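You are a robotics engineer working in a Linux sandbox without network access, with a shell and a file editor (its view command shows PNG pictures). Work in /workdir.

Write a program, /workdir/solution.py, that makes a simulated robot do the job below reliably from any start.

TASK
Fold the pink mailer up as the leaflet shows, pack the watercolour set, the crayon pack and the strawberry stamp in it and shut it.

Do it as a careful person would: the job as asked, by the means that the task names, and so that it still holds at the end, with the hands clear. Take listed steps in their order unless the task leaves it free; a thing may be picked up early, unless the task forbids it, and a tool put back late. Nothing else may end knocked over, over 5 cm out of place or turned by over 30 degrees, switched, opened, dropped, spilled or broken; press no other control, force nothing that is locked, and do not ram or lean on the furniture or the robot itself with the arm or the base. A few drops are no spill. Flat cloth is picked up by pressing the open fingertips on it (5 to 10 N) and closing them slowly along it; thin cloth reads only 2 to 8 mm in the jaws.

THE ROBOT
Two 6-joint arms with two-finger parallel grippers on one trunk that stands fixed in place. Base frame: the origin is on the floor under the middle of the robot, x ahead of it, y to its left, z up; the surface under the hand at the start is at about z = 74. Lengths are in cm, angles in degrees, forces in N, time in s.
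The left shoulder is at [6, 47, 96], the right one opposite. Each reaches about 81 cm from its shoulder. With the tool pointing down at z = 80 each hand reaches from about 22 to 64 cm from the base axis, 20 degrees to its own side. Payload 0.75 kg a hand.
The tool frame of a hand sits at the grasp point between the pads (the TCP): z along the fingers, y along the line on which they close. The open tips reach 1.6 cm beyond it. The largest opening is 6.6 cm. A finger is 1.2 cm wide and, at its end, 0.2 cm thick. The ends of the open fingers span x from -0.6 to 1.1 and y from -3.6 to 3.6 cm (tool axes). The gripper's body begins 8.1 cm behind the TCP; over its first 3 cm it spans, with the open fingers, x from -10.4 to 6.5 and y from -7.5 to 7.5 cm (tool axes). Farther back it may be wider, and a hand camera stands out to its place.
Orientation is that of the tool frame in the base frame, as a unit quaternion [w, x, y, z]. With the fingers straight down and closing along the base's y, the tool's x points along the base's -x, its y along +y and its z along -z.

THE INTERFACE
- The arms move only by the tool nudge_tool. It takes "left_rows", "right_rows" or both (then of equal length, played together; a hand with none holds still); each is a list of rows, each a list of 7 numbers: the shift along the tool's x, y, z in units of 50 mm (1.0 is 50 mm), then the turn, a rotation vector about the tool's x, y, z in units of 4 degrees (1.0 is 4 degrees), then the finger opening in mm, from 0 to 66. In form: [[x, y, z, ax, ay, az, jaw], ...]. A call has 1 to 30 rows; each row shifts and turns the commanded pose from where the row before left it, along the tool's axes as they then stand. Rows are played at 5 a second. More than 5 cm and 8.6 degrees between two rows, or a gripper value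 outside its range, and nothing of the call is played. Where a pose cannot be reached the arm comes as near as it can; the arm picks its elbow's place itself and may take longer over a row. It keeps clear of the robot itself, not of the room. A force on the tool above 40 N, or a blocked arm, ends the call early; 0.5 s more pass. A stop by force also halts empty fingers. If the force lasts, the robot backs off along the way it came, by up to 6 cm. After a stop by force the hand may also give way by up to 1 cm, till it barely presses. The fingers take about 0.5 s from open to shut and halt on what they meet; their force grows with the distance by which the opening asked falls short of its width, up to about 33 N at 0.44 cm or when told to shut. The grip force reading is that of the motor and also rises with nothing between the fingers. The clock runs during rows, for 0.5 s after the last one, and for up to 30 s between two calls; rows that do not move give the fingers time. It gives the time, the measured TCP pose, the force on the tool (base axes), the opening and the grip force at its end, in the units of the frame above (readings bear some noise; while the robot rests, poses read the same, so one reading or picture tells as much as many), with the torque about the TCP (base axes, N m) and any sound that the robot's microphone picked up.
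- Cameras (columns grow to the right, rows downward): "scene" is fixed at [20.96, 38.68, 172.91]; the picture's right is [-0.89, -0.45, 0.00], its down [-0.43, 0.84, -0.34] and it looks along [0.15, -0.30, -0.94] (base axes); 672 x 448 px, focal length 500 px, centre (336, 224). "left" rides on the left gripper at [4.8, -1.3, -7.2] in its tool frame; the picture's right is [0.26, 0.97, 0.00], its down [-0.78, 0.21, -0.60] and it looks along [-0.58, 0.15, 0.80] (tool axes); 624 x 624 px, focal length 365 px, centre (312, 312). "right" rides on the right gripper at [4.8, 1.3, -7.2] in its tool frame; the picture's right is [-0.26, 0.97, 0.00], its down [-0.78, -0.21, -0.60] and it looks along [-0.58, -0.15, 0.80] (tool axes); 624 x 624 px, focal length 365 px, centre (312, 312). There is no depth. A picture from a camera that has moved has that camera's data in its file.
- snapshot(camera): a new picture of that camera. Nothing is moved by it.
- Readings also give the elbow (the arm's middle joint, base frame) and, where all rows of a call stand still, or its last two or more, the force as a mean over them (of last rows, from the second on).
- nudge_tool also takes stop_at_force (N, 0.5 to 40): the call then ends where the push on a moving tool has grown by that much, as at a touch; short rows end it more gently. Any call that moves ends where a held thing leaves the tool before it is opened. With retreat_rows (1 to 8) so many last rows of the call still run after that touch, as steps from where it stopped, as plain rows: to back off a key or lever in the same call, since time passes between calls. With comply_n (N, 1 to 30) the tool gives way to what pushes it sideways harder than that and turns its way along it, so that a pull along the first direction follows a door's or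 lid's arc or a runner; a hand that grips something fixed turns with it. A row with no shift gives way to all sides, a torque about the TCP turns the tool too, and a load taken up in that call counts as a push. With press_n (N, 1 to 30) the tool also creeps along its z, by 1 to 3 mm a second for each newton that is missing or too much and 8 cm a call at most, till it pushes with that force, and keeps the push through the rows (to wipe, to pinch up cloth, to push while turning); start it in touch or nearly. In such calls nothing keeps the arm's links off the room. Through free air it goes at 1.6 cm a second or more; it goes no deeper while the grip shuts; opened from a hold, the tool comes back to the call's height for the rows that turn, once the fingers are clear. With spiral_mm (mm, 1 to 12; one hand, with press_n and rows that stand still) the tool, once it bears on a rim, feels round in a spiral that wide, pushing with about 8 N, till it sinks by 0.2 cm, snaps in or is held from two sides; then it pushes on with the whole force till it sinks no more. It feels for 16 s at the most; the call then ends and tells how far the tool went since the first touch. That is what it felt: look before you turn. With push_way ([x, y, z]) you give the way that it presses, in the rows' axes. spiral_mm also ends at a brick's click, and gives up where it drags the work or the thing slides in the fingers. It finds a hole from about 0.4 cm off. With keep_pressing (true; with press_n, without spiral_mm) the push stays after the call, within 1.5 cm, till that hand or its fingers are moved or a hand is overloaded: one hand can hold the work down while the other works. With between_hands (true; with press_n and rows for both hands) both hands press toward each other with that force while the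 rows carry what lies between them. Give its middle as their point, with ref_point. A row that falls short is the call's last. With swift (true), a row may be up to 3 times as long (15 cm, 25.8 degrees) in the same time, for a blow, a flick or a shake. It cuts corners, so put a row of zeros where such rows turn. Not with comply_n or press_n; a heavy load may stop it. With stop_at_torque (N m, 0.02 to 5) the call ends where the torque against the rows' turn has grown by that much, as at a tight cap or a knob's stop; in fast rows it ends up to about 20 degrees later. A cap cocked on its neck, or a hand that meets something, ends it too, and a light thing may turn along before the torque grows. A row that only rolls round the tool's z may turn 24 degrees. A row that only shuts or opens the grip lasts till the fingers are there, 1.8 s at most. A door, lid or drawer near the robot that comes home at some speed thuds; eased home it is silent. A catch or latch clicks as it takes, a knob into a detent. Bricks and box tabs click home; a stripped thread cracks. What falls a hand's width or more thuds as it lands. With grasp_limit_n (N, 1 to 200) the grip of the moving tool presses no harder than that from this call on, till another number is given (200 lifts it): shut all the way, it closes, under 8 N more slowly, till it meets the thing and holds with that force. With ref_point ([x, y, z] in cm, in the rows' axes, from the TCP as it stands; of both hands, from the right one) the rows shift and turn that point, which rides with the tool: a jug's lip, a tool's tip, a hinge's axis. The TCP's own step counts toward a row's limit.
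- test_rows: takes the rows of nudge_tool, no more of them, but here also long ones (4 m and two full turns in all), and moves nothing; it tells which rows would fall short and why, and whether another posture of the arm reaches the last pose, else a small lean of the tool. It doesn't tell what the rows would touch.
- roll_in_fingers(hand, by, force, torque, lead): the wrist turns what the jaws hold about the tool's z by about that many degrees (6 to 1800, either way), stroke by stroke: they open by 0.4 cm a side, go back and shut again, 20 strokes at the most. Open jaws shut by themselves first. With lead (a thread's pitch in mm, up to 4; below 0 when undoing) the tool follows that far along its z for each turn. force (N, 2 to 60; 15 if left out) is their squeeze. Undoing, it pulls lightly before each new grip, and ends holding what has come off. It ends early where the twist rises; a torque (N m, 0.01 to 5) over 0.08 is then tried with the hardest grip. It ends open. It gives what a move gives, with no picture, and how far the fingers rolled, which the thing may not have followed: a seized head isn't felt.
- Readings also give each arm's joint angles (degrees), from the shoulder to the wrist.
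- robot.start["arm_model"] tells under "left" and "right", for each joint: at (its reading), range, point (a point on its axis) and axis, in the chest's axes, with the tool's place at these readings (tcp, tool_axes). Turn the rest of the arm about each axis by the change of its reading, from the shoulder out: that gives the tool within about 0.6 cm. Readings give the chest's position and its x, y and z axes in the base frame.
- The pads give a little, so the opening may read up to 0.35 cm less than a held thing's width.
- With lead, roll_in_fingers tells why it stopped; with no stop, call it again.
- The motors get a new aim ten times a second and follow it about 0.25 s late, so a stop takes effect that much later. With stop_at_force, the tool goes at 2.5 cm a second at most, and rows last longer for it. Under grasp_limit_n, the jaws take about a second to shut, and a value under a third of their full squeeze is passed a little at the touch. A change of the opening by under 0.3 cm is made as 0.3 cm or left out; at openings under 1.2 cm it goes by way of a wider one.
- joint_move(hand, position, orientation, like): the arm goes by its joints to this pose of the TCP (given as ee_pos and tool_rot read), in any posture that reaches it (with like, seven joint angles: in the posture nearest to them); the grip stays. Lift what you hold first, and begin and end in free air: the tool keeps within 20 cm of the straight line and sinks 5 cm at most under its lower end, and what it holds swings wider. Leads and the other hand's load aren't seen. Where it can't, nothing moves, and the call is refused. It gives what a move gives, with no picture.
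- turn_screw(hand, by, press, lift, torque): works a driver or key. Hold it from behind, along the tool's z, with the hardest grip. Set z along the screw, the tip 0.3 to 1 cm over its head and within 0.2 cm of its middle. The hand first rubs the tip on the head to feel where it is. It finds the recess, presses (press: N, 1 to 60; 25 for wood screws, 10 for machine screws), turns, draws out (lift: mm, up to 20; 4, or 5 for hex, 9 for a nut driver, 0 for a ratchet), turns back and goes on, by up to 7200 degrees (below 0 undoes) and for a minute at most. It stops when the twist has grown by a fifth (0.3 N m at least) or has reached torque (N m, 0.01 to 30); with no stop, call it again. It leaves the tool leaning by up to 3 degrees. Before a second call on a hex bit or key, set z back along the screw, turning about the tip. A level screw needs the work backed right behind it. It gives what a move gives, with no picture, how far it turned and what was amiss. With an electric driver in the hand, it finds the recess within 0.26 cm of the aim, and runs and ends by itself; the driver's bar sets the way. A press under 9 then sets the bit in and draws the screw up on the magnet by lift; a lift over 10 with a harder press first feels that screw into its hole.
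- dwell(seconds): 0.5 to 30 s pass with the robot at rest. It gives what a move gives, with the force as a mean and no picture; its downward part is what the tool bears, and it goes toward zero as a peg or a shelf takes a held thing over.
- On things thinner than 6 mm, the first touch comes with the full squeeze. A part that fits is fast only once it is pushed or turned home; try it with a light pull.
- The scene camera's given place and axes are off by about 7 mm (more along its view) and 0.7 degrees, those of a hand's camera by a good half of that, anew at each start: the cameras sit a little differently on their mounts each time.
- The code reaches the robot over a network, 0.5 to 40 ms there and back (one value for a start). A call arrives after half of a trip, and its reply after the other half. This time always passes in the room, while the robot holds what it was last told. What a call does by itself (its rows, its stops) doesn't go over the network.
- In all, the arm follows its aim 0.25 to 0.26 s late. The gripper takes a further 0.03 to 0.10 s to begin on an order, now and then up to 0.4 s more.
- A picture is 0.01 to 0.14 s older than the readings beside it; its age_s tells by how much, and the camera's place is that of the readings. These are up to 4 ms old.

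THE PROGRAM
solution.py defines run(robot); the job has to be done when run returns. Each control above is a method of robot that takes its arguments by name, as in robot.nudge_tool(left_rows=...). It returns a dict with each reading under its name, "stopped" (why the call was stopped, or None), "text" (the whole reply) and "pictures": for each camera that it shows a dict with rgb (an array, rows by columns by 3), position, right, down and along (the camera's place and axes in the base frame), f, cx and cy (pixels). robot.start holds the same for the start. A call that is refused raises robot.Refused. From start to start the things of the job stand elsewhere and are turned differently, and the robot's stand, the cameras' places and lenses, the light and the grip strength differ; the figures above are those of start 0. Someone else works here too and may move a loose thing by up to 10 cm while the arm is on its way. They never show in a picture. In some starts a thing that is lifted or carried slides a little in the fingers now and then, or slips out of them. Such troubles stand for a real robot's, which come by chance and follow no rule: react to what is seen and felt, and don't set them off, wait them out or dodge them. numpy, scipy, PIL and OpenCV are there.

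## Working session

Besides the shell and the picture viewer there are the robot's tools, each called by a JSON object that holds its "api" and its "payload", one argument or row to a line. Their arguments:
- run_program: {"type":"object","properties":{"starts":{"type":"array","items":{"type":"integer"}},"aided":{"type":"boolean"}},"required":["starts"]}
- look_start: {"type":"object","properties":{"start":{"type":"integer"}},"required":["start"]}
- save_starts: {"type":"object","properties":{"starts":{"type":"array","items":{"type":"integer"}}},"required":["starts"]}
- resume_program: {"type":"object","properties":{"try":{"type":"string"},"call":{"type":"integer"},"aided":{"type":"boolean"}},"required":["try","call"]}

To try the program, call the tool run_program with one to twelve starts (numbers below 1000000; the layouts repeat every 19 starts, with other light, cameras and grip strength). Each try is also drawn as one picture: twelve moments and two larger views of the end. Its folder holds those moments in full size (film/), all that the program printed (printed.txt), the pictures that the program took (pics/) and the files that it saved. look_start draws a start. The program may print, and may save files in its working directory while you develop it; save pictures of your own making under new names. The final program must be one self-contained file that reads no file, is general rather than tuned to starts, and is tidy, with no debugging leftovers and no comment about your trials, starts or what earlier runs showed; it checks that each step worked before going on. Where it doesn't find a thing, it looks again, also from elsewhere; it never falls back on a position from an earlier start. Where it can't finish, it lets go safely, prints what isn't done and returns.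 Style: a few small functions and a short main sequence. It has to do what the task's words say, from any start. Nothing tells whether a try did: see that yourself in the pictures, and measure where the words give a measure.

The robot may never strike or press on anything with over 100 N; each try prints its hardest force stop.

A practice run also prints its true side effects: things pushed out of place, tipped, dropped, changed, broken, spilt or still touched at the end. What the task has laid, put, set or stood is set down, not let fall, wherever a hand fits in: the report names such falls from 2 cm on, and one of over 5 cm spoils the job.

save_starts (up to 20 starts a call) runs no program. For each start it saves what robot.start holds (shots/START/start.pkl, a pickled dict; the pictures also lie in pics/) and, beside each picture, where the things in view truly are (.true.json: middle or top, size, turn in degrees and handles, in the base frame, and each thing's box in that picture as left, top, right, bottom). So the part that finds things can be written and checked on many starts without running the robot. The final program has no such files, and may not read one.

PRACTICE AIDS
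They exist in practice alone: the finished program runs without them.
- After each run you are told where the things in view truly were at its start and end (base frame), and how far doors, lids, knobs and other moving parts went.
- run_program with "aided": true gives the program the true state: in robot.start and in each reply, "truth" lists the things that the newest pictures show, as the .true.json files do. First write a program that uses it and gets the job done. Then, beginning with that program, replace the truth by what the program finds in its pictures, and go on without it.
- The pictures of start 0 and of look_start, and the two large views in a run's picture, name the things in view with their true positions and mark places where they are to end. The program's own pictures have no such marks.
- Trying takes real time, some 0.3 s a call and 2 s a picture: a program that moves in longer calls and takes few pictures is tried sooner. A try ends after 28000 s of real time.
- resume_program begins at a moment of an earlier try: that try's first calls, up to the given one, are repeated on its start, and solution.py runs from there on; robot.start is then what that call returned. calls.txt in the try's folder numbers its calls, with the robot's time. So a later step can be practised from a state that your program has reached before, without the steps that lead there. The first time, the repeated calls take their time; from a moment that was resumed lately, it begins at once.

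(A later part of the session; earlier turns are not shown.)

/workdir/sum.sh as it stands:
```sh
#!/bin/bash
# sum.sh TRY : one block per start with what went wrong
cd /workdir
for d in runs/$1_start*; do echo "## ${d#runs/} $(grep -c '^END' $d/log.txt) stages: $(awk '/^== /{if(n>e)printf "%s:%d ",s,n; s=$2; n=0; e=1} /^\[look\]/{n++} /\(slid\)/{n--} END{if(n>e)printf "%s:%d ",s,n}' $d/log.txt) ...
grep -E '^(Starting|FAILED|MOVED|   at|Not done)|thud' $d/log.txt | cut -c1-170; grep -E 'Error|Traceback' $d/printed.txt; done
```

{"api": "run_program", "payload": {
  "starts": [60,67,71,72,75,76,77,80,81,87,88,93],
  "aided": true
}}

```text
start 60: the program ran to its end; ended at 1241 s after 477 calls; force stops 0; side effects: none; picture: runs/112_start60/film.png
truly, at the start (base frame, cm): pink mailer middle [30.0, 6.0, 74.1], turned -115.0 degrees; watercolour set middle [42.3, -35.2, 75.7], turned 47.0 degrees; pink mailer inside top [30.4, 5.8, 74.3], turned -115.0 degrees; crayon pack middle [48.9, -41.0, 75.7], turned 52.0 degrees; strawberry stamp middle [35.7, -29.4, 75.8], turned 54.0 degrees; prize board middle [42.3, -35.2, 74.4], turned 49.0 degrees; pink mailer right outer wall middle [24.0, -6.9, 74.1], turned to 0.0 degrees (shut 90.0, open 0.0); pink mailer back wall middle [39.1, 1.7, 74.1], turned to -0.0 degrees (shut 90.0, open 0.0); pink mailer right back ear middle [33.3, -10.4, 74.1], turned to 0.0 degrees (shut 90.0, open 0.0); pink mailer right wall top middle [22.4, -10.3, 74.1], turned to 0.0 degrees (shut 90.0, open 0.0); pink mailer right lid wing middle [43.0, -13.6, 74.1], turned to 0.0 degrees (shut 90.0, open 0.0); pink mailer front wall middle [20.9, 10.2, 74.1], turned to 0.0 degrees (shut 90.0, open 0.0); pink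 mailer right front ear middle [15.3, -2.1, 74.1], turned to -0.0 degrees (shut 90.0, open 0.0); pink mailer right inner wall middle [20.9, -13.7, 74.1], turned to 0.0 degrees (shut 90.0, open 0.0); pink mailer lid middle [48.1, -2.4, 74.1], turned to 0.0 degrees (shut 90.0, open 0.0); pink mailer left outer wall middle [36.0, 18.9, 74.1], turned to 0.0 degrees (shut 90.0, open 0.0)
truly, at the end (base frame, cm): prize board middle [42.3, -35.2, 74.4], turned 49.0 degrees; pink mailer right wall top middle [39.9, -10.3, 80.9], turned to 93.8 degrees (shut 90.0, open 0.0); pink mailer left wall top middle [38.3, 10.7, 80.9], turned to 94.5 degrees (shut 90.0, open 0.0); pink mailer right outer wall middle [39.9, -10.6, 77.6], turned to 89.6 degrees (shut 90.0, open 0.0); pink mailer right inner wall middle [39.9, -9.9, 77.6], turned to 85.6 degrees (shut 90.0, open 0.0); pink mailer left outer wall middle [38.3, 11.0, 77.6], turned to 89.6 degrees (shut 90.0, open 0.0); pink mailer right lid wing middle [39.8, -9.3, 78.2], turned to 94.4 degrees (shut 90.0, open 0.0); pink mailer left inner wall middle [38.3, 10.3, 77.5], turned to 84.9 degrees (shut 90.0, open 0.0); pink mailer left lid wing middle [38.4, 9.7, 78.2], turned to 94.2 degrees (shut 90.0, open 0.0)
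truly, parts that move: pink mailer right outer wall turns from 90 (shut) to 0 (open) degrees: 0 at the start, -1.8 to 90.8 on the way, 89.6 at the end; pink mailer back wall turns from 90 (shut) to 0 (open) degrees: -0 at the start, -0 to 91.1 on the way, 91.1 at the end; pink mailer right back ear turns from 90 (shut) to 0 (open) degrees: 0 at the start, -2.7 to 142.7 on the way, 89.6 at the end; pink mailer right wall top turns from 90 (shut) to 0 (open) degrees: 0 at the start, -0.7 to 98.2 on the way, 93.8 at the end; pink mailer right lid wing turns from 90 (shut) to 0 (open) degrees: 0 at the start, -0.4 to 163.1 on the way, 94.4 at the end; pink mailer front wall turns from 90 (shut) to 0 (open) degrees: 0 at the start, 0 to 151.9 on the way, 89.2 at the end; pink mailer right front ear turns from 90 (shut) to 0 (open) degrees: -0 at the start, -47.5 to 143.9 on the way, 89.6 at the end; pink mailer right inner wall turns from 90 (shut) to 0 (open) degrees: 0 at the start, 0 to 106.4 on the way, 85.6 at the end

start 67: the program ran to its end; ended at 1262 s after 488 calls; force stops 0; side effects: none; picture: runs/112_start67/film.png
truly, at the start (base frame, cm): pink mailer middle [26.3, 6.4, 74.1], turned -68.0 degrees; watercolour set middle [44.9, -32.8, 75.7], turned 161.0 degrees; pink mailer inside top [26.7, 6.6, 74.3], turned -68.0 degrees; crayon pack middle [47.4, -24.4, 75.7], turned 166.0 degrees; strawberry stamp middle [42.4, -41.2, 75.8], turned 168.0 degrees; prize board middle [44.9, -32.8, 74.4], turned 163.0 degrees; pink mailer right outer wall middle [31.7, -6.8, 74.1], turned to 0.0 degrees (shut 90.0, open 0.0); pink mailer right wall top middle [33.2, -10.2, 74.1], turned to 0.0 degrees (shut 90.0, open 0.0); pink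 mailer right front ear middle [22.3, -9.8, 74.1], turned to -0.0 degrees (shut 90.0, open 0.0); pink mailer right back ear middle [40.6, -2.3, 74.1], turned to 0.0 degrees (shut 90.0, open 0.0); pink mailer front wall middle [17.1, 2.6, 74.1], turned to 0.0 degrees (shut 90.0, open 0.0); pink mailer back wall middle [35.7, 10.2, 74.1], turned to -0.0 degrees (shut 90.0, open 0.0); pink mailer right inner wall middle [34.6, -13.6, 74.1], turned to 0.0 degrees (shut 90.0, open 0.0); pink mailer right lid wing middle [49.6, 2.7, 74.1], turned to 0.0 degrees (shut 90.0, open 0.0); pink mailer lid middle [44.8, 14.0, 74.1], turned to 0.0 degrees (shut 90.0, open 0.0); pink mailer left outer wall middle [20.9, 19.6, 74.1], turned to 0.0 degrees (shut 90.0, open 0.0)
truly, at the end (base frame, cm): prize board middle [44.9, -32.8, 74.4], turned 163.0 degrees; pink mailer right wall top middle [40.3, -10.8, 80.9], turned to 93.1 degrees (shut 90.0, open 0.0); pink mailer left wall top middle [38.7, 10.2, 80.9], turned to 93.7 degrees (shut 90.0, open 0.0); pink mailer right outer wall middle [40.4, -11.1, 77.6], turned to 89.6 degrees (shut 90.0, open 0.0); pink mailer right inner wall middle [40.3, -10.4, 77.6], turned to 86.3 degrees (shut 90.0, open 0.0); pink mailer right lid wing middle [40.2, -9.7, 78.2], turned to 96.7 degrees (shut 90.0, open 0.0); pink mailer left outer wall middle [38.7, 10.5, 77.6], turned to 89.6 degrees (shut 90.0, open 0.0); pink mailer left inner wall middle [38.7, 9.8, 77.6], turned to 85.6 degrees (shut 90.0, open 0.0); pink mailer left lid wing middle [38.8, 9.2, 78.2], turned to 94.9 degrees (shut 90.0, open 0.0)
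truly, parts that move: pink mailer right outer wall turns from 90 (shut) to 0 (open) degrees: 0 at the start, -1.9 to 90.6 on the way, 89.6 at the end; pink mailer right wall top turns from 90 (shut) to 0 (open) degrees: 0 at the start, -0.9 to 98.7 on the way, 93.1 at the end; pink mailer right front ear turns from 90 (shut) to 0 (open) degrees: -0 at the start, -43.5 to 142.6 on the way, 89.6 at the end; pink mailer right back ear turns from 90 (shut) to 0 (open) degrees: 0 at the start, -5.7 to 141.4 on the way, 89.6 at the end; pink mailer front wall turns from 90 (shut) to 0 (open) degrees: 0 at the start, 0 to 150.9 on the way, 89.2 at the end; pink mailer back wall turns from 90 (shut) to 0 (open) degrees: -0 at the start, -0.1 to 91.1 on the way, 91.1 at the end; pink mailer right inner wall turns from 90 (shut) to 0 (open) degrees: 0 at the start, 0 to 108.6 on the way, 86.3 at the end; pink mailer right lid wing turns from 90 (shut) to 0 (open) degrees: 0 at the start, 0 to 167 on the way, 96.7 at the end

start 71: the program ran to its end; ended at 1275 s after 501 calls; force stops 0; side effects: none; picture: runs/112_start71/film.png
truly, at the start (base frame, cm): pink mailer middle [29.1, 3.0, 74.1], turned -109.0 degrees; watercolour set middle [39.3, -29.3, 75.7], turned -90.0 degrees; pink mailer inside top [29.5, 2.9, 74.3], turned -109.0 degrees; crayon pack middle [30.5, -29.6, 75.7], turned -85.0 degrees; strawberry stamp middle [48.1, -29.0, 75.8], turned -83.0 degrees; pink mailer back wall middle [38.6, -0.3, 74.1], turned to -0.0 degrees (shut 90.0, open 0.0); pink mailer lid middle [47.9, -3.6, 74.1], turned to 0.0 degrees (shut 90.0, open 0.0); pink mailer left back ear middle [43.0, 12.5, 74.1], turned to 0.0 degrees (shut 90.0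, open 0.0); pink mailer right back ear middle [34.0, -13.0, 74.1], turned to 0.0 degrees (shut 90.0, open 0.0); pink mailer left outer wall middle [33.8, 16.4, 74.1], turned to 0.0 degrees (shut 90.0, open 0.0); pink mailer right outer wall middle [24.4, -10.4, 74.1], turned to 0.0 degrees (shut 90.0, open 0.0); pink mailer front wall middle [19.7, 6.3, 74.1], turned to 0.0 degrees (shut 90.0, open 0.0); pink mailer left lid wing middle [52.1, 7.9, 74.1], turned to 0.0 degrees (shut 90.0, open 0.0); pink mailer right lid wing middle [44.0, -15.2, 74.1], turned to 0.0 degrees (shut 90.0, open 0.0); prize board middle [39.3, -29.3, 74.4], turned -88.0 degrees; pink mailer left wall top middle [35.1, 20.0, 74.1], turned to 0.0 degrees (shut 90.0, open 0.0)
truly, at the end (base frame, cm): prize board middle [39.3, -29.3, 74.4], turned -88.0 degrees; pink mailer right wall top middle [38.8, -11.1, 80.9], turned to 93.5 degrees (shut 90.0, open 0.0); pink mailer left wall top middle [37.9, 9.9, 80.9], turned to 94.7 degrees (shut 90.0, open 0.0); pink mailer right outer wall middle [38.9, -11.5, 77.6], turned to 89.6 degrees (shut 90.0, open 0.0); pink mailer right inner wall middle [38.8, -10.7, 77.6], turned to 85.9 degrees (shut 90.0, open 0.0); pink mailer right lid wing middle [38.8, -10.1, 78.2], turned to 95.0 degrees (shut 90.0, open 0.0); pink mailer left outer wall middle [37.9, 10.2, 77.6], turned to 89.6 degrees (shut 90.0, open 0.0); pink mailer left inner wall middle [37.9, 9.5, 77.5], turned to 84.7 degrees (shut 90.0, open 0.0); pink mailer left lid wing middle [38.0, 8.9, 78.2], turned to 94.9 degrees (shut 90.0, open 0.0)
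truly, parts that move: pink mailer back wall turns from 90 (shut) to 0 (open) degrees: -0 at the start, -0.1 to 91.1 on the way, 91.1 at the end; pink mailer lid turns from 90 (shut) to 0 (open) degrees: 0 at the start, -15.6 to 90.9 on the way, 90.9 at the end; pink mailer left back ear turns from 90 (shut) to 0 (open) degrees: 0 at the start, -2.9 to 141.1 on the way, 89.6 at the end; pink mailer right back ear turns from 90 (shut) to 0 (open) degrees: 0 at the start, -2.9 to 139.9 on the way, 89.6 at the end; pink mailer left outer wall turns from 90 (shut) to 0 (open) degrees: 0 at the start, 0 to 90.4 on the way, 89.6 at the end; pink mailer right outer wall turns from 90 (shut) to 0 (open) degrees: 0 at the start, -1.6 to 90.6 on the way, 89.6 at the end; pink mailer front wall turns from 90 (shut) to 0 (open) degrees: 0 at the start, 0 to 148.4 on the way, 89.2 at the end; pink mailer left lid wing turns from 90 (shut) to 0 (open) degrees: 0 at the start, -27 to 164 on the way, 94.9 at the end

start 72: the program ran to its end; ended at 1265 s after 502 calls; force stops 0; side effects: none; picture: runs/112_start72/film.png
truly, at the start (base frame, cm): pink mailer middle [28.7, 10.1, 74.1], turned -115.0 degrees; watercolour set middle [43.6, -28.3, 75.7], turned -104.0 degrees; pink mailer inside top [29.1, 9.9, 74.3], turned -115.0 degrees; crayon pack middle [35.0, -26.5, 75.7], turned -99.0 degrees; strawberry stamp middle [52.2, -30.1, 75.8], turned -97.0 degrees; prize board middle [43.6, -28.3, 74.4], turned -102.0 degrees; pink mailer back wall middle [37.9, 5.9, 74.1], turned to -0.0 degrees (shut 90.0, open 0.0); pink mailer right lid wing middle [41.8, -9.5, 74.1], turned to 0.0 degrees (shut 90.0, open 0.0); pink mailer lid middle [46.8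, 1.7, 74.1], turned to 0.0 degrees (shut 90.0, open 0.0); pink mailer left back ear middle [43.4, 18.2, 74.1], turned to 0.0 degrees (shut 90.0, open 0.0); pink mailer right back ear middle [32.1, -6.3, 74.1], turned to 0.0 degrees (shut 90.0, open 0.0); pink mailer left outer wall middle [34.7, 23.0, 74.1], turned to 0.0 degrees (shut 90.0, open 0.0); pink mailer right outer wall middle [22.8, -2.8, 74.1], turned to 0.0 degrees (shut 90.0, open 0.0); pink mailer front wall middle [19.7, 14.3, 74.1], turned to 0.0 degrees (shut 90.0, open 0.0); pink mailer left lid wing middle [52.1, 12.8, 74.1], turned to 0.0 degrees (shut 90.0, open 0.0); pink mailer left wall top middle [36.3, 26.4, 74.1], turned to 0.0 degrees (shut 90.0, open 0.0)
truly, at the end (base frame, cm): prize board middle [43.4, -28.3, 74.4], turned -102.0 degrees; pink mailer left wall top middle [38.1, 10.5, 80.9], turned to 94.2 degrees (shut 90.0, open 0.0); pink mailer right wall top middle [39.4, -10.5, 80.9], turned to 93.4 degrees (shut 90.0, open 0.0); pink mailer left outer wall middle [38.0, 10.8, 77.6], turned to 89.6 degrees (shut 90.0, open 0.0); pink mailer right outer wall middle [39.4, -10.8, 77.6], turned to 89.6 degrees (shut 90.0, open 0.0); pink mailer left inner wall middle [38.1, 10.1, 77.5], turned to 85.2 degrees (shut 90.0, open 0.0); pink mailer left lid wing middle [38.1, 9.5, 78.2], turned to 94.0 degrees (shut 90.0, open 0.0); pink mailer right inner wall middle [39.3, -10.1, 77.6], turned to 86.0 degrees (shut 90.0, open 0.0); pink mailer right lid wing middle [39.3, -9.6, 78.2], turned to 92.8 degrees (shut 90.0, open 0.0)
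truly, parts that move: pink mailer back wall turns from 90 (shut) to 0 (open) degrees: -0 at the start, -0 to 91.1 on the way, 91.1 at the end; pink mailer right lid wing turns from 90 (shut) to 0 (open) degrees: 0 at the start, -1.7 to 166.2 on the way, 92.8 at the end; pink mailer lid turns from 90 (shut) to 0 (open) degrees: 0 at the start, -13.8 to 91 on the way, 90.9 at the end; pink mailer left back ear turns from 90 (shut) to 0 (open) degrees: 0 at the start, -2.9 to 141.4 on the way, 89.6 at the end; pink mailer right back ear turns from 90 (shut) to 0 (open) degrees: 0 at the start, -2.9 to 141.1 on the way, 89.6 at the end; pink mailer left outer wall turns from 90 (shut) to 0 (open) degrees: 0 at the start, -0.1 to 90.4 on the way, 89.6 at the end; pink mailer right outer wall turns from 90 (shut) to 0 (open) degrees: 0 at the start, -1.6 to 91.1 on the way, 89.6 at the end; pink mailer front wall turns from 90 (shut) to 0 (open) degrees: 0 at the start, 0 to 153 on the way, 89.2 at the end

start 75: the program ran to its end; ended at 1307 s after 510 calls; force stops 1, the hardest at 40 N; side effects: none; picture: runs/112_start75/film.png
truly, at the start (base frame, cm): pink mailer middle [37.6, 9.4, 74.1], turned -54.0 degrees; watercolour set middle [42.2, -26.1, 75.7], turned -67.0 degrees; pink mailer inside top [37.9, 9.7, 74.3], turned -54.0 degrees; crayon pack middle [34.2, -29.8, 75.7], turned -62.0 degrees; strawberry stamp middle [50.2, -22.4, 75.8], turned -60.0 degrees; prize board middle [42.2, -26.1, 74.4], turned -65.0 degrees; pink mailer front wall middle [29.6, 3.5, 74.1], turned to 0.0 degrees (shut 90.0, open 0.0); pink mailer right front ear middle [37.7, -7.3, 74.1], turned to -0.0 degrees (shut 90.0, open 0.0); pink mailer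 left front ear middle [21.6, 14.4, 74.1], turned to -0.0 degrees (shut 90.0, open 0.0); pink mailer right inner wall middle [50.5, -8.0, 74.1], turned to 0.0 degrees (shut 90.0, open 0.0); pink mailer right wall top middle [48.3, -5.0, 74.1], turned to 0.0 degrees (shut 90.0, open 0.0); pink mailer left outer wall middle [29.1, 20.9, 74.1], turned to 0.0 degrees (shut 90.0, open 0.0); pink mailer right outer wall middle [46.1, -2.0, 74.1], turned to 0.0 degrees (shut 90.0, open 0.0); pink mailer back wall middle [45.7, 15.4, 74.1], turned to -0.0 degrees (shut 90.0, open 0.0); pink mailer left wall top middle [26.9, 23.9, 74.1], turned to 0.0 degrees (shut 90.0, open 0.0); pink mailer left inner wall middle [24.7, 26.9, 74.1], turned to 0.0 degrees (shut 90.0, open 0.0)
truly, at the end (base frame, cm): prize board middle [42.2, -26.1, 74.4], turned -65.0 degrees; pink mailer right wall top middle [40.5, -10.4, 80.9], turned to 93.3 degrees (shut 90.0, open 0.0); pink mailer left wall top middle [38.6, 10.5, 80.9], turned to 94.8 degrees (shut 90.0, open 0.0); pink mailer right outer wall middle [40.6, -10.8, 77.6], turned to 89.6 degrees (shut 90.0, open 0.0); pink mailer right inner wall middle [40.5, -10.1, 77.6], turned to 86.1 degrees (shut 90.0, open 0.0); pink mailer left outer wall middle [38.6, 10.8, 77.6], turned to 89.6 degrees (shut 90.0, open 0.0); pink mailer right lid wing middle [40.4, -9.3, 78.2], turned to 97.5 degrees (shut 90.0, open 0.0); pink mailer left inner wall middle [38.6, 10.1, 77.5], turned to 84.6 degrees (shut 90.0, open 0.0); pink mailer left lid wing middle [38.7, 9.4, 78.2], turned to 95.8 degrees (shut 90.0, open 0.0)
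truly, parts that move: pink mailer front wall turns from 90 (shut) to 0 (open) degrees: 0 at the start, 0 to 151.5 on the way, 89.3 at the end; pink mailer right front ear turns from 90 (shut) to 0 (open) degrees: -0 at the start, -46 to 141.6 on the way, 89.6 at the end; pink mailer left front ear turns from 90 (shut) to 0 (open) degrees: -0 at the start, -46 to 144.2 on the way, 89.6 at the end; pink mailer right inner wall turns from 90 (shut) to 0 (open) degrees: 0 at the start, 0 to 110.5 on the way, 86.1 at the end; pink mailer right wall top turns from 90 (shut) to 0 (open) degrees: 0 at the start, -0.8 to 98.4 on the way, 93.3 at the end; pink mailer left outer wall turns from 90 (shut) to 0 (open) degrees: 0 at the start, 0 to 90.4 on the way, 89.6 at the end; pink mailer right outer wall turns from 90 (shut) to 0 (open) degrees: 0 at the start, -1 to 91.9 on the way, 89.6 at the end; pink mailer back wall turns from 90 (shut) to 0 (open) degrees: -0 at the start, -0 to 91.1 on the way, 91.1 at the end

start 76: the program ran to its end; ended at 1274 s after 489 calls; force stops 0; side effects: none; picture: runs/112_start76/film.png
truly, at the start (base frame, cm): pink mailer middle [28.8, 18.9, 74.1], turned -97.0 degrees; watercolour set middle [45.3, -25.5, 75.7], turned 64.0 degrees; pink mailer inside top [29.2, 18.8, 74.3], turned -97.0 degrees; crayon pack middle [53.4, -29.1, 75.7], turned 69.0 degrees; strawberry stamp middle [37.3, -21.9, 75.8], turned 71.0 degrees; pink mailer right back ear middle [37.0, 4.3, 74.1], turned to 0.0 degrees (shut 90.0, open 0.0); pink mailer right outer wall middle [27.1, 4.7, 74.1], turned to 0.0 degrees (shut 90.0, open 0.0); pink mailer back wall middle [38.8, 17.6, 74.1], turned to -0.0 degrees (shut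 90.0, open 0.0); prize board middle [45.3, -25.5, 74.4], turned 66.0 degrees; pink mailer right wall top middle [26.6, 1.0, 74.1], turned to 0.0 degrees (shut 90.0, open 0.0); pink mailer right inner wall middle [26.2, -2.6, 74.1], turned to 0.0 degrees (shut 90.0, open 0.0); pink mailer right lid wing middle [47.2, 4.2, 74.1], turned to 0.0 degrees (shut 90.0, open 0.0); pink mailer lid middle [48.6, 16.4, 74.1], turned to 0.0 degrees (shut 90.0, open 0.0); pink mailer right front ear middle [17.3, 6.7, 74.1], turned to -0.0 degrees (shut 90.0, open 0.0); pink mailer front wall middle [18.9, 20.1, 74.1], turned to 0.0 degrees (shut 90.0, open 0.0); pink mailer left back ear middle [40.3, 31.1, 74.1], turned to 0.0 degrees (shut 90.0, open 0.0)
truly, at the end (base frame, cm): pink mailer middle [39.5, 0.0, 74.1], turned -85.0 degrees; prize board middle [45.3, -25.5, 74.4], turned 66.0 degrees; pink mailer right wall top middle [40.4, -10.5, 80.9], turned to 92.6 degrees (shut 90.0, open 0.0); pink mailer left wall top middle [38.7, 10.4, 80.9], turned to 94.7 degrees (shut 90.0, open 0.0); pink mailer right outer wall middle [40.4, -10.9, 77.6], turned to 89.6 degrees (shut 90.0, open 0.0); pink mailer right inner wall middle [40.4, -10.1, 77.6], turned to 86.8 degrees (shut 90.0, open 0.0); pink mailer right lid wing middle [40.3, -9.4, 78.2], turned to 97.1 degrees (shut 90.0, open 0.0); pink mailer left outer wall middle [38.6, 10.8, 77.6], turned to 89.6 degrees (shut 90.0, open 0.0); pink mailer left inner wall middle [38.7, 10.1, 77.5], turned to 84.7 degrees (shut 90.0, open 0.0); pink mailer left lid wing middle [38.8, 9.4, 78.2], turned to 95.6 degrees (shut 90.0, open 0.0)
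truly, parts that move: pink mailer right back ear turns from 90 (shut) to 0 (open) degrees: 0 at the start, -5.1 to 141.1 on the way, 89.8 at the end; pink mailer right outer wall turns from 90 (shut) to 0 (open) degrees: 0 at the start, -4.2 to 90.4 on the way, 89.6 at the end; pink mailer back wall turns from 90 (shut) to 0 (open) degrees: -0 at the start, -0 to 91.1 on the way, 91.1 at the end; pink mailer right wall top turns from 90 (shut) to 0 (open) degrees: 0 at the start, -1.1 to 98.6 on the way, 92.6 at the end; pink mailer right inner wall turns from 90 (shut) to 0 (open) degrees: 0 at the start, 0 to 110 on the way, 86.8 at the end; pink mailer right lid wing turns from 90 (shut) to 0 (open) degrees: 0 at the start, -2.9 to 168.1 on the way, 97.1 at the end; pink mailer lid turns from 90 (shut) to 0 (open) degrees: 0 at the start, -13.6 to 91 on the way, 90.9 at the end; pink mailer right front ear turns from 90 (shut) to 0 (open) degrees: -0 at the start, -53.9 to 144.9 on the way, 89.6 at the end

start 77: the program ran to its end; ended at 1308 s after 508 calls; force stops 1, the hardest at 40 N; side effects: none; picture: runs/112_start77/film.png
truly, at the start (base frame, cm): pink mailer middle [37.8, 14.6, 74.1], turned -66.0 degrees; watercolour set middle [57.0, -29.6, 75.7], turned 93.0 degrees; pink mailer inside top [38.2, 14.8, 74.3], turned -66.0 degrees; crayon pack middle [65.7, -28.8, 75.7], turned 98.0 degrees; strawberry stamp middle [48.2, -30.4, 75.8], turned 100.0 degrees; pink mailer right inner wall middle [46.4, -5.3, 74.1], turned to 0.0 degrees (shut 90.0, open 0.0); pink mailer right front ear middle [34.1, -1.7, 74.1], turned to -0.0 degrees (shut 90.0, open 0.0); pink mailer right wall top middle [45.0, -1.9, 74.1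], turned to 0.0 degrees (shut 90.0, open 0.0); pink mailer front wall middle [28.6, 10.6, 74.1], turned to 0.0 degrees (shut 90.0, open 0.0); pink mailer right outer wall middle [43.5, 1.5, 74.1], turned to 0.0 degrees (shut 90.0, open 0.0); prize board middle [57.0, -29.6, 74.4], turned 95.0 degrees; pink mailer left front ear middle [23.3, 23.0, 74.1], turned to -0.0 degrees (shut 90.0, open 0.0); pink mailer right back ear middle [52.3, 6.2, 74.1], turned to 0.0 degrees (shut 90.0, open 0.0); pink mailer left outer wall middle [32.1, 27.7, 74.1], turned to 0.0 degrees (shut 90.0, open 0.0); pink mailer back wall middle [47.0, 18.6, 74.1], turned to -0.0 degrees (shut 90.0, open 0.0); pink mailer left wall top middle [30.6, 31.1, 74.1], turned to 0.0 degrees (shut 90.0, open 0.0)
truly, at the end (base frame, cm): prize board middle [56.8, -29.6, 74.4], turned 95.0 degrees; pink mailer right wall top middle [38.4, -10.8, 80.9], turned to 93.7 degrees (shut 90.0, open 0.0); pink mailer left wall top middle [37.8, 10.2, 80.9], turned to 94.1 degrees (shut 90.0, open 0.0); pink mailer right outer wall middle [38.4, -11.2, 77.6], turned to 89.6 degrees (shut 90.0, open 0.0); pink mailer right inner wall middle [38.4, -10.5, 77.6], turned to 85.7 degrees (shut 90.0, open 0.0); pink mailer left outer wall middle [37.8, 10.5, 77.6], turned to 89.6 degrees (shut 90.0, open 0.0); pink mailer right lid wing middle [38.4, -9.8, 78.2], turned to 93.9 degrees (shut 90.0, open 0.0); pink mailer left inner wall middle [37.8, 9.8, 77.6], turned to 85.3 degrees (shut 90.0, open 0.0); pink mailer left lid wing middle [37.8, 9.2, 78.2], turned to 94.3 degrees (shut 90.0, open 0.0)
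truly, parts that move: pink mailer right inner wall turns from 90 (shut) to 0 (open) degrees: 0 at the start, 0 to 104.3 on the way, 85.7 at the end; pink mailer right front ear turns from 90 (shut) to 0 (open) degrees: -0 at the start, -42.9 to 141.9 on the way, 89.6 at the end; pink mailer right wall top turns from 90 (shut) to 0 (open) degrees: 0 at the start, -0.7 to 98.2 on the way, 93.7 at the end; pink mailer front wall turns from 90 (shut) to 0 (open) degrees: 0 at the start, 0 to 150.8 on the way, 89.2 at the end; pink mailer right outer wall turns from 90 (shut) to 0 (open) degrees: 0 at the start, -3.4 to 90.5 on the way, 89.6 at the end; pink mailer left front ear turns from 90 (shut) to 0 (open) degrees: -0 at the start, -42.9 to 142.5 on the way, 89.6 at the end; pink mailer right back ear turns from 90 (shut) to 0 (open) degrees: 0 at the start, -5.1 to 142.5 on the way, 89.8 at the end; pink mailer left outer wall turns from 90 (shut) to 0 (open) degrees: 0 at the start, -0.1 to 90.4 on the way, 89.6 at the end

start 80: the program ran to its end; ended at 1262 s after 491 calls; force stops 0; side effects: none; picture: runs/112_start80/film.png
truly, at the start (base frame, cm): pink mailer middle [29.6, 2.8, 74.2], turned -62.0 degrees; watercolour set middle [38.8, -34.2, 75.7], turned -1.0 degrees; pink mailer inside top [29.9, 3.0, 74.3], turned -62.0 degrees; crayon pack middle [39.0, -43.0, 75.8], turned 4.0 degrees; strawberry stamp middle [38.6, -25.4, 75.8], turned 6.0 degrees; pink mailer front wall middle [20.7, -2.0, 74.1], turned to 0.0 degrees (shut 90.0, open 0.0); pink mailer right outer wall middle [36.4, -9.7, 74.2], turned to 0.0 degrees (shut 90.0, open 0.0); pink mailer right front ear middle [27.3, -13.8, 74.1], turned to -0.0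 degrees (shut 90.0, open 0.0); pink mailer back wall middle [38.4, 7.6, 74.2], turned to -0.0 degrees (shut 90.0, open 0.0); pink mailer right wall top middle [38.1, -13.0, 74.2], turned to -0.0 degrees (shut 90.0, open 0.0); pink mailer right back ear middle [44.7, -4.3, 74.2], turned to -0.0 degrees (shut 90.0, open 0.0); pink mailer right inner wall middle [39.9, -16.2, 74.2], turned to -0.0 degrees (shut 90.0, open 0.0); pink mailer left outer wall middle [22.8, 15.4, 74.2], turned to -0.0 degrees (shut 90.0, open 0.0); pink mailer left back ear middle [31.8, 19.4, 74.2], turned to 0.0 degrees (shut 90.0, open 0.0); pink mailer left wall top middle [21.0, 18.6, 74.2], turned to -0.0 degrees (shut 90.0, open 0.0); prize board middle [38.8, -34.2, 74.5], turned 1.0 degrees
truly, at the end (base frame, cm): pink mailer middle [38.7, -0.2, 74.1], turned -87.0 degrees; prize board middle [38.5, -34.3, 74.4], turned 3.0 degrees; pink mailer right wall top middle [39.2, -10.8, 80.9], turned to 93.9 degrees (shut 90.0, open 0.0); pink mailer left wall top middle [38.2, 10.3, 80.9], turned to 94.1 degrees (shut 90.0, open 0.0); pink mailer right outer wall middle [39.2, -11.1, 77.6], turned to 89.6 degrees (shut 90.0, open 0.0); pink mailer right inner wall middle [39.2, -10.4, 77.6], turned to 85.4 degrees (shut 90.0, open 0.0); pink mailer left outer wall middle [38.2, 10.6, 77.6], turned to 89.6 degrees (shut 90.0, open 0.0); pink mailer right lid wing middle [39.2, -9.8, 78.2], turned to 93.8 degrees (shut 90.0, open 0.0); pink mailer left inner wall middle [38.2, 9.9, 77.6], turned to 85.3 degrees (shut 90.0, open 0.0); pink mailer left lid wing middle [38.2, 9.3, 78.2], turned to 93.7 degrees (shut 90.0, open 0.0)
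truly, parts that move: pink mailer front wall turns from 90 (shut) to 0 (open) degrees: 0 at the start, 0 to 149.4 on the way, 89.2 at the end; pink mailer right outer wall turns from 90 (shut) to 0 (open) degrees: 0 at the start, -1.5 to 90.8 on the way, 89.6 at the end; pink mailer right front ear turns from 90 (shut) to 0 (open) degrees: -0 at the start, -37.3 to 141.1 on the way, 89.6 at the end; pink mailer back wall turns from 90 (shut) to 0 (open) degrees: -0 at the start, -0 to 91.1 on the way, 91.1 at the end; pink mailer right wall top turns from 90 (shut) to 0 (open) degrees: -0 at the start, -0.8 to 97.9 on the way, 93.9 at the end; pink mailer right back ear turns from 90 (shut) to 0 (open) degrees: -0 at the start, -4.4 to 139.1 on the way, 89.6 at the end; pink mailer right inner wall turns from 90 (shut) to 0 (open) degrees: -0 at the start, -0 to 104.6 on the way, 85.4 at the end; pink mailer left outer wall turns from 90 (shut) to 0 (open) degrees: -0 at the start, -0.2 to 90.4 on the way, 89.6 at the end

start 81: the program ran to its end; ended at 1289 s after 500 calls; force stops 0; side effects: none; picture: runs/112_start81/film.png
truly, at the start (base frame, cm): pink mailer middle [31.0, 2.2, 74.1], turned -102.0 degrees; watercolour set middle [52.4, -29.1, 75.7], turned -86.0 degrees; pink mailer inside top [31.4, 2.1, 74.3], turned -102.0 degrees; crayon pack middle [43.7, -30.0, 75.7], turned -81.0 degrees; strawberry stamp middle [61.2, -28.2, 75.8], turned -79.0 degrees; prize board middle [52.4, -29.1, 74.4], turned -84.0 degrees; pink mailer back wall middle [40.9, 0.1, 74.1], turned to -0.0 degrees (shut 90.0, open 0.0); pink mailer right back ear middle [37.9, -13.1, 74.1], turned to 0.0 degrees (shut 90.0, open 0.0); pink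 mailer right inner wall middle [26.4, -18.9, 74.1], turned to 0.0 degrees (shut 90.0, open 0.0); pink mailer right lid wing middle [48.0, -14.0, 74.1], turned to 0.0 degrees (shut 90.0, open 0.0); pink mailer left outer wall middle [34.1, 16.2, 74.1], turned to 0.0 degrees (shut 90.0, open 0.0); pink mailer left back ear middle [43.6, 13.3, 74.1], turned to 0.0 degrees (shut 90.0, open 0.0); pink mailer right wall top middle [27.2, -15.3, 74.1], turned to 0.0 degrees (shut 90.0, open 0.0); pink mailer front wall middle [21.2, 4.4, 74.1], turned to 0.0 degrees (shut 90.0, open 0.0); pink mailer left wall top middle [34.9, 19.8, 74.1], turned to 0.0 degrees (shut 90.0, open 0.0); pink mailer right outer wall middle [28.0, -11.7, 74.1], turned to 0.0 degrees (shut 90.0, open 0.0)
truly, at the end (base frame, cm): pink mailer middle [38.8, 0.3, 74.1], turned -84.0 degrees; prize board middle [52.4, -29.1, 74.4], turned -84.0 degrees; pink mailer left wall top middle [37.6, 10.8, 80.9], turned to 94.8 degrees (shut 90.0, open 0.0); pink mailer right wall top middle [39.9, -10.2, 80.9], turned to 94.2 degrees (shut 90.0, open 0.0); pink mailer left outer wall middle [37.6, 11.1, 77.6], turned to 89.6 degrees (shut 90.0, open 0.0); pink mailer right outer wall middle [39.9, -10.5, 77.6], turned to 89.6 degrees (shut 90.0, open 0.0); pink mailer left inner wall middle [37.7, 10.4, 77.5], turned to 84.6 degrees (shut 90.0, open 0.0); pink mailer left lid wing middle [37.8, 9.8, 78.2], turned to 94.2 degrees (shut 90.0, open 0.0); pink mailer right inner wall middle [39.8, -9.8, 77.5], turned to 85.2 degrees (shut 90.0, open 0.0); pink mailer right lid wing middle [39.8, -9.2, 78.2], turned to 94.2 degrees (shut 90.0, open 0.0)
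truly, parts that move: pink mailer back wall turns from 90 (shut) to 0 (open) degrees: -0 at the start, -0 to 91.1 on the way, 91.1 at the end; pink mailer right back ear turns from 90 (shut) to 0 (open) degrees: 0 at the start, -4.7 to 141.3 on the way, 89.6 at the end; pink mailer right inner wall turns from 90 (shut) to 0 (open) degrees: 0 at the start, 0 to 110.5 on the way, 85.2 at the end; pink mailer right lid wing turns from 90 (shut) to 0 (open) degrees: 0 at the start, 0 to 165.5 on the way, 94.2 at the end; pink mailer left outer wall turns from 90 (shut) to 0 (open) degrees: 0 at the start, 0 to 90.4 on the way, 89.6 at the end; pink mailer left back ear turns from 90 (shut) to 0 (open) degrees: 0 at the start, -4.7 to 139.2 on the way, 89.6 at the end; pink mailer right wall top turns from 90 (shut) to 0 (open) degrees: 0 at the start, -0.9 to 97.9 on the way, 94.2 at the end; pink mailer front wall turns from 90 (shut) to 0 (open) degrees: 0 at the start, 0 to 151.5 on the way, 89.2 at the end

start 87: the program ran to its end; ended at 1232 s after 475 calls; force stops 0; side effects: none; picture: runs/112_start87/film.png
truly, at the start (base frame, cm): pink mailer middle [32.0, -2.0, 74.2], turned -90.0 degrees; watercolour set middle [42.6, -29.1, 75.7], turned 112.0 degrees; pink mailer inside top [32.4, -2.0, 74.3], turned -90.0 degrees; crayon pack middle [50.6, -25.6, 75.8], turned 117.0 degrees; strawberry stamp middle [34.5, -32.6, 75.8], turned 119.0 degrees; pink mailer right inner wall middle [32.1, -23.7, 74.2], turned to -0.0 degrees (shut 90.0, open 0.0); prize board middle [42.6, -29.1, 74.5], turned 114.0 degrees; pink mailer right wall top middle [32.1, -20.0, 74.2], turned to -0.0 degrees (shut 90.0, open 0.0); pink mailer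 right outer wall middle [32.0, -16.3, 74.2], turned to 0.0 degrees (shut 90.0, open 0.0); pink mailer right front ear middle [22.1, -15.6, 74.2], turned to -0.0 degrees (shut 90.0, open 0.0); pink mailer right back ear middle [42.0, -15.5, 74.2], turned to 0.0 degrees (shut 90.0, open 0.0); pink mailer front wall middle [22.0, -2.1, 74.2], turned to 0.0 degrees (shut 90.0, open 0.0); pink mailer left outer wall middle [31.9, 12.2, 74.2], turned to 0.0 degrees (shut 90.0, open 0.0); pink mailer left front ear middle [22.0, 11.4, 74.2], turned to -0.0 degrees (shut 90.0, open 0.0); pink mailer back wall middle [42.1, -2.0, 74.1], turned to 0.0 degrees (shut 90.0, open 0.0); pink mailer left wall top middle [31.9, 15.9, 74.2], turned to -0.0 degrees (shut 90.0, open 0.0)
truly, at the end (base frame, cm): prize board middle [42.6, -28.5, 74.4], turned 111.0 degrees; pink mailer right wall top middle [38.5, -10.9, 80.9], turned to 93.6 degrees (shut 90.0, open 0.0); pink mailer left wall top middle [37.7, 10.2, 80.9], turned to 93.9 degrees (shut 90.0, open 0.0); pink mailer right outer wall middle [38.5, -11.2, 77.6], turned to 89.6 degrees (shut 90.0, open 0.0); pink mailer right inner wall middle [38.5, -10.5, 77.6], turned to 85.8 degrees (shut 90.0, open 0.0); pink mailer right lid wing middle [38.5, -9.8, 78.2], turned to 94.9 degrees (shut 90.0, open 0.0); pink mailer left outer wall middle [37.7, 10.5, 77.6], turned to 89.6 degrees (shut 90.0, open 0.0); pink mailer left inner wall middle [37.7, 9.8, 77.6], turned to 85.4 degrees (shut 90.0, open 0.0); pink mailer left lid wing middle [37.8, 9.2, 78.2], turned to 94.0 degrees (shut 90.0, open 0.0)
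truly, parts that move: pink mailer right inner wall turns from 90 (shut) to 0 (open) degrees: -0 at the start, -0 to 107.8 on the way, 85.8 at the end; pink mailer right wall top turns from 90 (shut) to 0 (open) degrees: -0 at the start, -1 to 98.1 on the way, 93.6 at the end; pink mailer right outer wall turns from 90 (shut) to 0 (open) degrees: 0 at the start, -2.3 to 90.4 on the way, 89.6 at the end; pink mailer right front ear turns from 90 (shut) to 0 (open) degrees: -0 at the start, -41.8 to 142.7 on the way, 89.6 at the end; pink mailer right back ear turns from 90 (shut) to 0 (open) degrees: 0 at the start, -5.3 to 140.6 on the way, 89.6 at the end; pink mailer front wall turns from 90 (shut) to 0 (open) degrees: 0 at the start, 0 to 150.5 on the way, 89.2 at the end; pink mailer left outer wall turns from 90 (shut) to 0 (open) degrees: 0 at the start, -0.1 to 90.4 on the way, 89.6 at the end; pink mailer left front ear turns from 90 (shut) to 0 (open) degrees: -0 at the start, -41.8 to 139.4 on the way, 89.6 at the end

start 88: the program ran to its end; ended at 1276 s after 499 calls; force stops 0; side effects: none; picture: runs/112_start88/film.png
truly, at the start (base frame, cm): pink mailer middle [35.2, 18.0, 74.1], turned -125.0 degrees; watercolour set middle [51.1, -25.3, 75.7], turned -76.0 degrees; pink mailer inside top [35.5, 17.8, 74.3], turned -125.0 degrees; crayon pack middle [42.7, -27.7, 75.7], turned -71.0 degrees; strawberry stamp middle [59.6, -22.8, 75.8], turned -69.0 degrees; prize board middle [51.1, -25.3, 74.4], turned -74.0 degrees; pink mailer right outer wall middle [27.0, 6.4, 74.1], turned to 0.0 degrees (shut 90.0, open 0.0); pink mailer right wall top middle [24.9, 3.3, 74.1], turned to 0.0 degrees (shut 90.0, open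 0.0); pink mailer right lid wing middle [44.6, -3.5, 74.1], turned to 0.0 degrees (shut 90.0, open 0.0); pink mailer right front ear middle [19.3, 12.6, 74.1], turned to -0.0 degrees (shut 90.0, open 0.0); pink mailer right inner wall middle [22.8, 0.3, 74.1], turned to 0.0 degrees (shut 90.0, open 0.0); pink mailer right back ear middle [35.6, 1.3, 74.1], turned to 0.0 degrees (shut 90.0, open 0.0); pink mailer front wall middle [27.0, 23.8, 74.1], turned to 0.0 degrees (shut 90.0, open 0.0); pink mailer back wall middle [43.4, 12.3, 74.1], turned to -0.0 degrees (shut 90.0, open 0.0); pink mailer lid middle [51.5, 6.6, 74.1], turned to 0.0 degrees (shut 90.0, open 0.0); pink mailer left outer wall middle [43.3, 29.7, 74.1], turned to 0.0 degrees (shut 90.0, open 0.0)
truly, at the end (base frame, cm): prize board middle [51.1, -25.3, 74.4], turned -74.0 degrees; pink mailer left wall top middle [37.5, 11.0, 80.9], turned to 94.4 degrees (shut 90.0, open 0.0); pink mailer right wall top middle [39.7, -9.9, 80.9], turned to 94.4 degrees (shut 90.0, open 0.0); pink mailer left outer wall middle [37.4, 11.4, 77.6], turned to 89.6 degrees (shut 90.0, open 0.0); pink mailer right outer wall middle [39.7, -10.2, 77.6], turned to 89.6 degrees (shut 90.0, open 0.0); pink mailer left inner wall middle [37.5, 10.7, 77.5], turned to 84.9 degrees (shut 90.0, open 0.0); pink mailer left lid wing middle [37.6, 10.1, 78.2], turned to 92.8 degrees (shut 90.0, open 0.0); pink mailer right inner wall middle [39.6, -9.5, 77.5], turned to 85.0 degrees (shut 90.0, open 0.0); pink mailer right lid wing middle [39.6, -8.9, 78.2], turned to 93.9 degrees (shut 90.0, open 0.0)
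truly, parts that move: pink mailer right outer wall turns from 90 (shut) to 0 (open) degrees: 0 at the start, -2.4 to 90.4 on the way, 89.6 at the end; pink mailer right wall top turns from 90 (shut) to 0 (open) degrees: 0 at the start, -1.1 to 99.4 on the way, 94.4 at the end; pink mailer right lid wing turns from 90 (shut) to 0 (open) degrees: 0 at the start, -5.6 to 164.8 on the way, 93.9 at the end; pink mailer right front ear turns from 90 (shut) to 0 (open) degrees: -0 at the start, -49.1 to 144.2 on the way, 89.6 at the end; pink mailer right inner wall turns from 90 (shut) to 0 (open) degrees: 0 at the start, 0 to 109.8 on the way, 85 at the end; pink mailer right back ear turns from 90 (shut) to 0 (open) degrees: 0 at the start, -4.7 to 142.5 on the way, 89.6 at the end; pink mailer front wall turns from 90 (shut) to 0 (open) degrees: 0 at the start, 0 to 152.4 on the way, 89.2 at the end; pink mailer back wall turns from 90 (shut) to 0 (open) degrees: -0 at the start, -0.1 to 91.1 on the way, 91.1 at the end

start 93: the program ran to its end; ended at 1346 s after 531 calls; force stops 1, the hardest at 40 N; side effects: none; picture: runs/112_start93/film.png
truly, at the start (base frame, cm): pink mailer middle [32.9, 12.6, 74.1], turned -81.0 degrees; watercolour set middle [39.8, -30.0, 75.7], turned 59.0 degrees; pink mailer inside top [33.3, 12.7, 74.3], turned -81.0 degrees; crayon pack middle [47.5, -34.3, 75.7], turned 64.0 degrees; strawberry stamp middle [32.2, -25.7, 75.8], turned 66.0 degrees; prize board middle [39.8, -30.0, 74.4], turned 61.0 degrees; pink mailer right outer wall middle [35.2, -1.4, 74.1], turned to 0.0 degrees (shut 90.0, open 0.0); pink mailer right wall top middle [35.8, -5.1, 74.1], turned to 0.0 degrees (shut 90.0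, open 0.0); pink mailer right back ear middle [44.9, 0.9, 74.1], turned to 0.0 degrees (shut 90.0, open 0.0); pink mailer back wall middle [42.9, 14.2, 74.1], turned to -0.0 degrees (shut 90.0, open 0.0); pink mailer right front ear middle [25.3, -2.3, 74.1], turned to -0.0 degrees (shut 90.0, open 0.0); pink mailer front wall middle [23.0, 11.0, 74.1], turned to 0.0 degrees (shut 90.0, open 0.0); pink mailer right inner wall middle [36.4, -8.8, 74.1], turned to 0.0 degrees (shut 90.0, open 0.0); pink mailer right lid wing middle [54.7, 3.7, 74.1], turned to 0.0 degrees (shut 90.0, open 0.0); pink mailer lid middle [52.6, 15.8, 74.1], turned to 0.0 degrees (shut 90.0, open 0.0); pink mailer left outer wall middle [30.7, 26.7, 74.1], turned to 0.0 degrees (shut 90.0, open 0.0)
truly, at the end (base frame, cm): pink mailer middle [38.4, -0.4, 74.1], turned -87.0 degrees; prize board middle [39.8, -30.0, 74.4], turned 61.0 degrees; pink mailer right wall top middle [39.0, -10.9, 80.9], turned to 94.3 degrees (shut 90.0, open 0.0); pink mailer left wall top middle [37.8, 10.1, 80.9], turned to 94.8 degrees (shut 90.0, open 0.0); pink mailer right outer wall middle [39.0, -11.2, 77.6], turned to 89.6 degrees (shut 90.0, open 0.0); pink mailer right inner wall middle [39.0, -10.5, 77.5], turned to 85.1 degrees (shut 90.0, open 0.0); pink mailer right lid wing middle [39.0, -9.9, 78.2], turned to 94.8 degrees (shut 90.0, open 0.0); pink mailer left outer wall middle [37.8, 10.5, 77.6], turned to 89.6 degrees (shut 90.0, open 0.0); pink mailer left inner wall middle [37.8, 9.7, 77.5], turned to 84.6 degrees (shut 90.0, open 0.0); pink mailer left lid wing middle [37.8, 9.1, 78.2], turned to 94.0 degrees (shut 90.0, open 0.0)
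truly, parts that move: pink mailer right outer wall turns from 90 (shut) to 0 (open) degrees: 0 at the start, -0.9 to 90.5 on the way, 89.6 at the end; pink mailer right wall top turns from 90 (shut) to 0 (open) degrees: 0 at the start, -0.9 to 98.8 on the way, 94.3 at the end; pink mailer right back ear turns from 90 (shut) to 0 (open) degrees: 0 at the start, -4.3 to 141.5 on the way, 89.6 at the end; pink mailer back wall turns from 90 (shut) to 0 (open) degrees: -0 at the start, -0.1 to 91.1 on the way, 91.1 at the end; pink mailer right front ear turns from 90 (shut) to 0 (open) degrees: -0 at the start, -28.7 to 140.6 on the way, 89.6 at the end; pink mailer front wall turns from 90 (shut) to 0 (open) degrees: 0 at the start, 0 to 147.4 on the way, 89.2 at the end; pink mailer right inner wall turns from 90 (shut) to 0 (open) degrees: 0 at the start, 0 to 105.7 on the way, 85.1 at the end; pink mailer right lid wing turns from 90 (shut) to 0 (open) degrees: 0 at the start, -1.6 to 164.2 on the way, 94.8 at the end
```

```bash
cd /workdir; ./sum.sh 112 | cut -c1-190 | awk '/^##/{n=0} n++<7'
```

```text
## 112_start60 1 stages: 0:2 10:2 13:2 16:2  #477 t=1241 x=39.0 y=-0.3(!0.2) yaw=4 lid=90 tuck=90 Lw=96 Rw=98 e=0.90
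## 112_start67 1 stages: 0:2 10:2 13:2 16:2  #488 t=1262 x=39.6 y=-0.4 yaw=5 lid=90 tuck=90 Lw=96 Rw=90(!97) e=0.92
## 112_start71 1 stages: 0:2 10:2 13:2 15:2 16:2  #501 t=1275 x=38.4 y=-0.5 yaw=3 lid=89 tuck=90 Lw=104(!95) Rw=96 e=0.93
Starting over: the strawberry stamp isn't in view
   at ['pack:1336', 'pick:1266'] 420
## 112_start72 1 stages: 0:2 10:2 13:2 15:2 16:2  #502 t=1265 x=39.0 y=0.1 yaw=4 lid=89 tuck=90 Lw=97 Rw=90 e=0.92
Starting over: the fingers missed the strawberry stamp
   at ['pack:1336'] 390
## 112_start75 1 stages: 0:2 2:2 10:2 13:2 16:2  #510 t=1307 x=39.5 y=-0.1 yaw=6 lid=88 tuck=90 Lw=92 Rw=98 e=0.96
MOVED [30.2  9.3 12. ] [28.5 12.5 -6. ]
## 112_start76 1 stages: 0:2 2:2 10:2 13:2 16:2  #489 t=1274 x=39.6 y=0.2 yaw=5 lid=89 tuck=90 Lw=97 Rw=91(!97) e=0.90
## 112_start77 1 stages: 0:2 7:2 10:2 13:2 14:2 16:2  #508 t=1308 x=38.5 y=-0.2 yaw=1 lid=90 tuck=90 Lw=96 Rw=99(!94) e=0.90
Starting over: stopped in row 8 (right hand): the force on the tool passed its limit at 40 N (the readings are from after the stop); the commanded pose is now the measure
   at ['fold:1462', 'kink_flap:1042', 'pry:912', 'move:283', '_play2:1578'] 207
## 112_start80 1 stages: 0:2 10:3 13:2 16:2  #491 t=1262 x=38.8 y=-0.5 yaw=2 lid=90 tuck=90 Lw=102(!94) Rw=97 e=0.89
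## 112_start81 1 stages: 0:2 2:2 10:2 13:2 15:2 16:2  #500 t=1289 x=38.5 y=-0.0 yaw=6 lid=89 tuck=90 Lw=92 Rw=87(!94) e=0.94
## 112_start87 1 stages: 0:2 10:2 13:2 16:2  #475 t=1232 x=38.7(!38.1) y=-0.4 yaw=3 lid=90 tuck=90 Lw=92 Rw=96 e=0.92
## 112_start88 1 stages: 0:2 10:2 13:2 15:2 16:2  #499 t=1276 x=38.2 y=0.4 yaw=5 lid=89 tuck=90 Lw=92 Rw=97 e=0.96
## 112_start93 1 stages: 0:2 10:3 13:2 15:2 16:2  #531 t=1346 x=38.6 y=-0.4 yaw=3 lid=90 tuck=82 Lw=99(!94) Rw=97 e=0.93
Starting over: stopped in row 7 (left hand): the force on the tool passed its limit at 40 N (the readings are from after the stop); the commanded pose is now the measured
   at ['fold:1462', 'kink_flap:1042', 'pry:912', 'move:283', '_play2:1578'] 290
Starting over: the fingers missed the strawberry stamp
   at ['pack:1336'] 423
```

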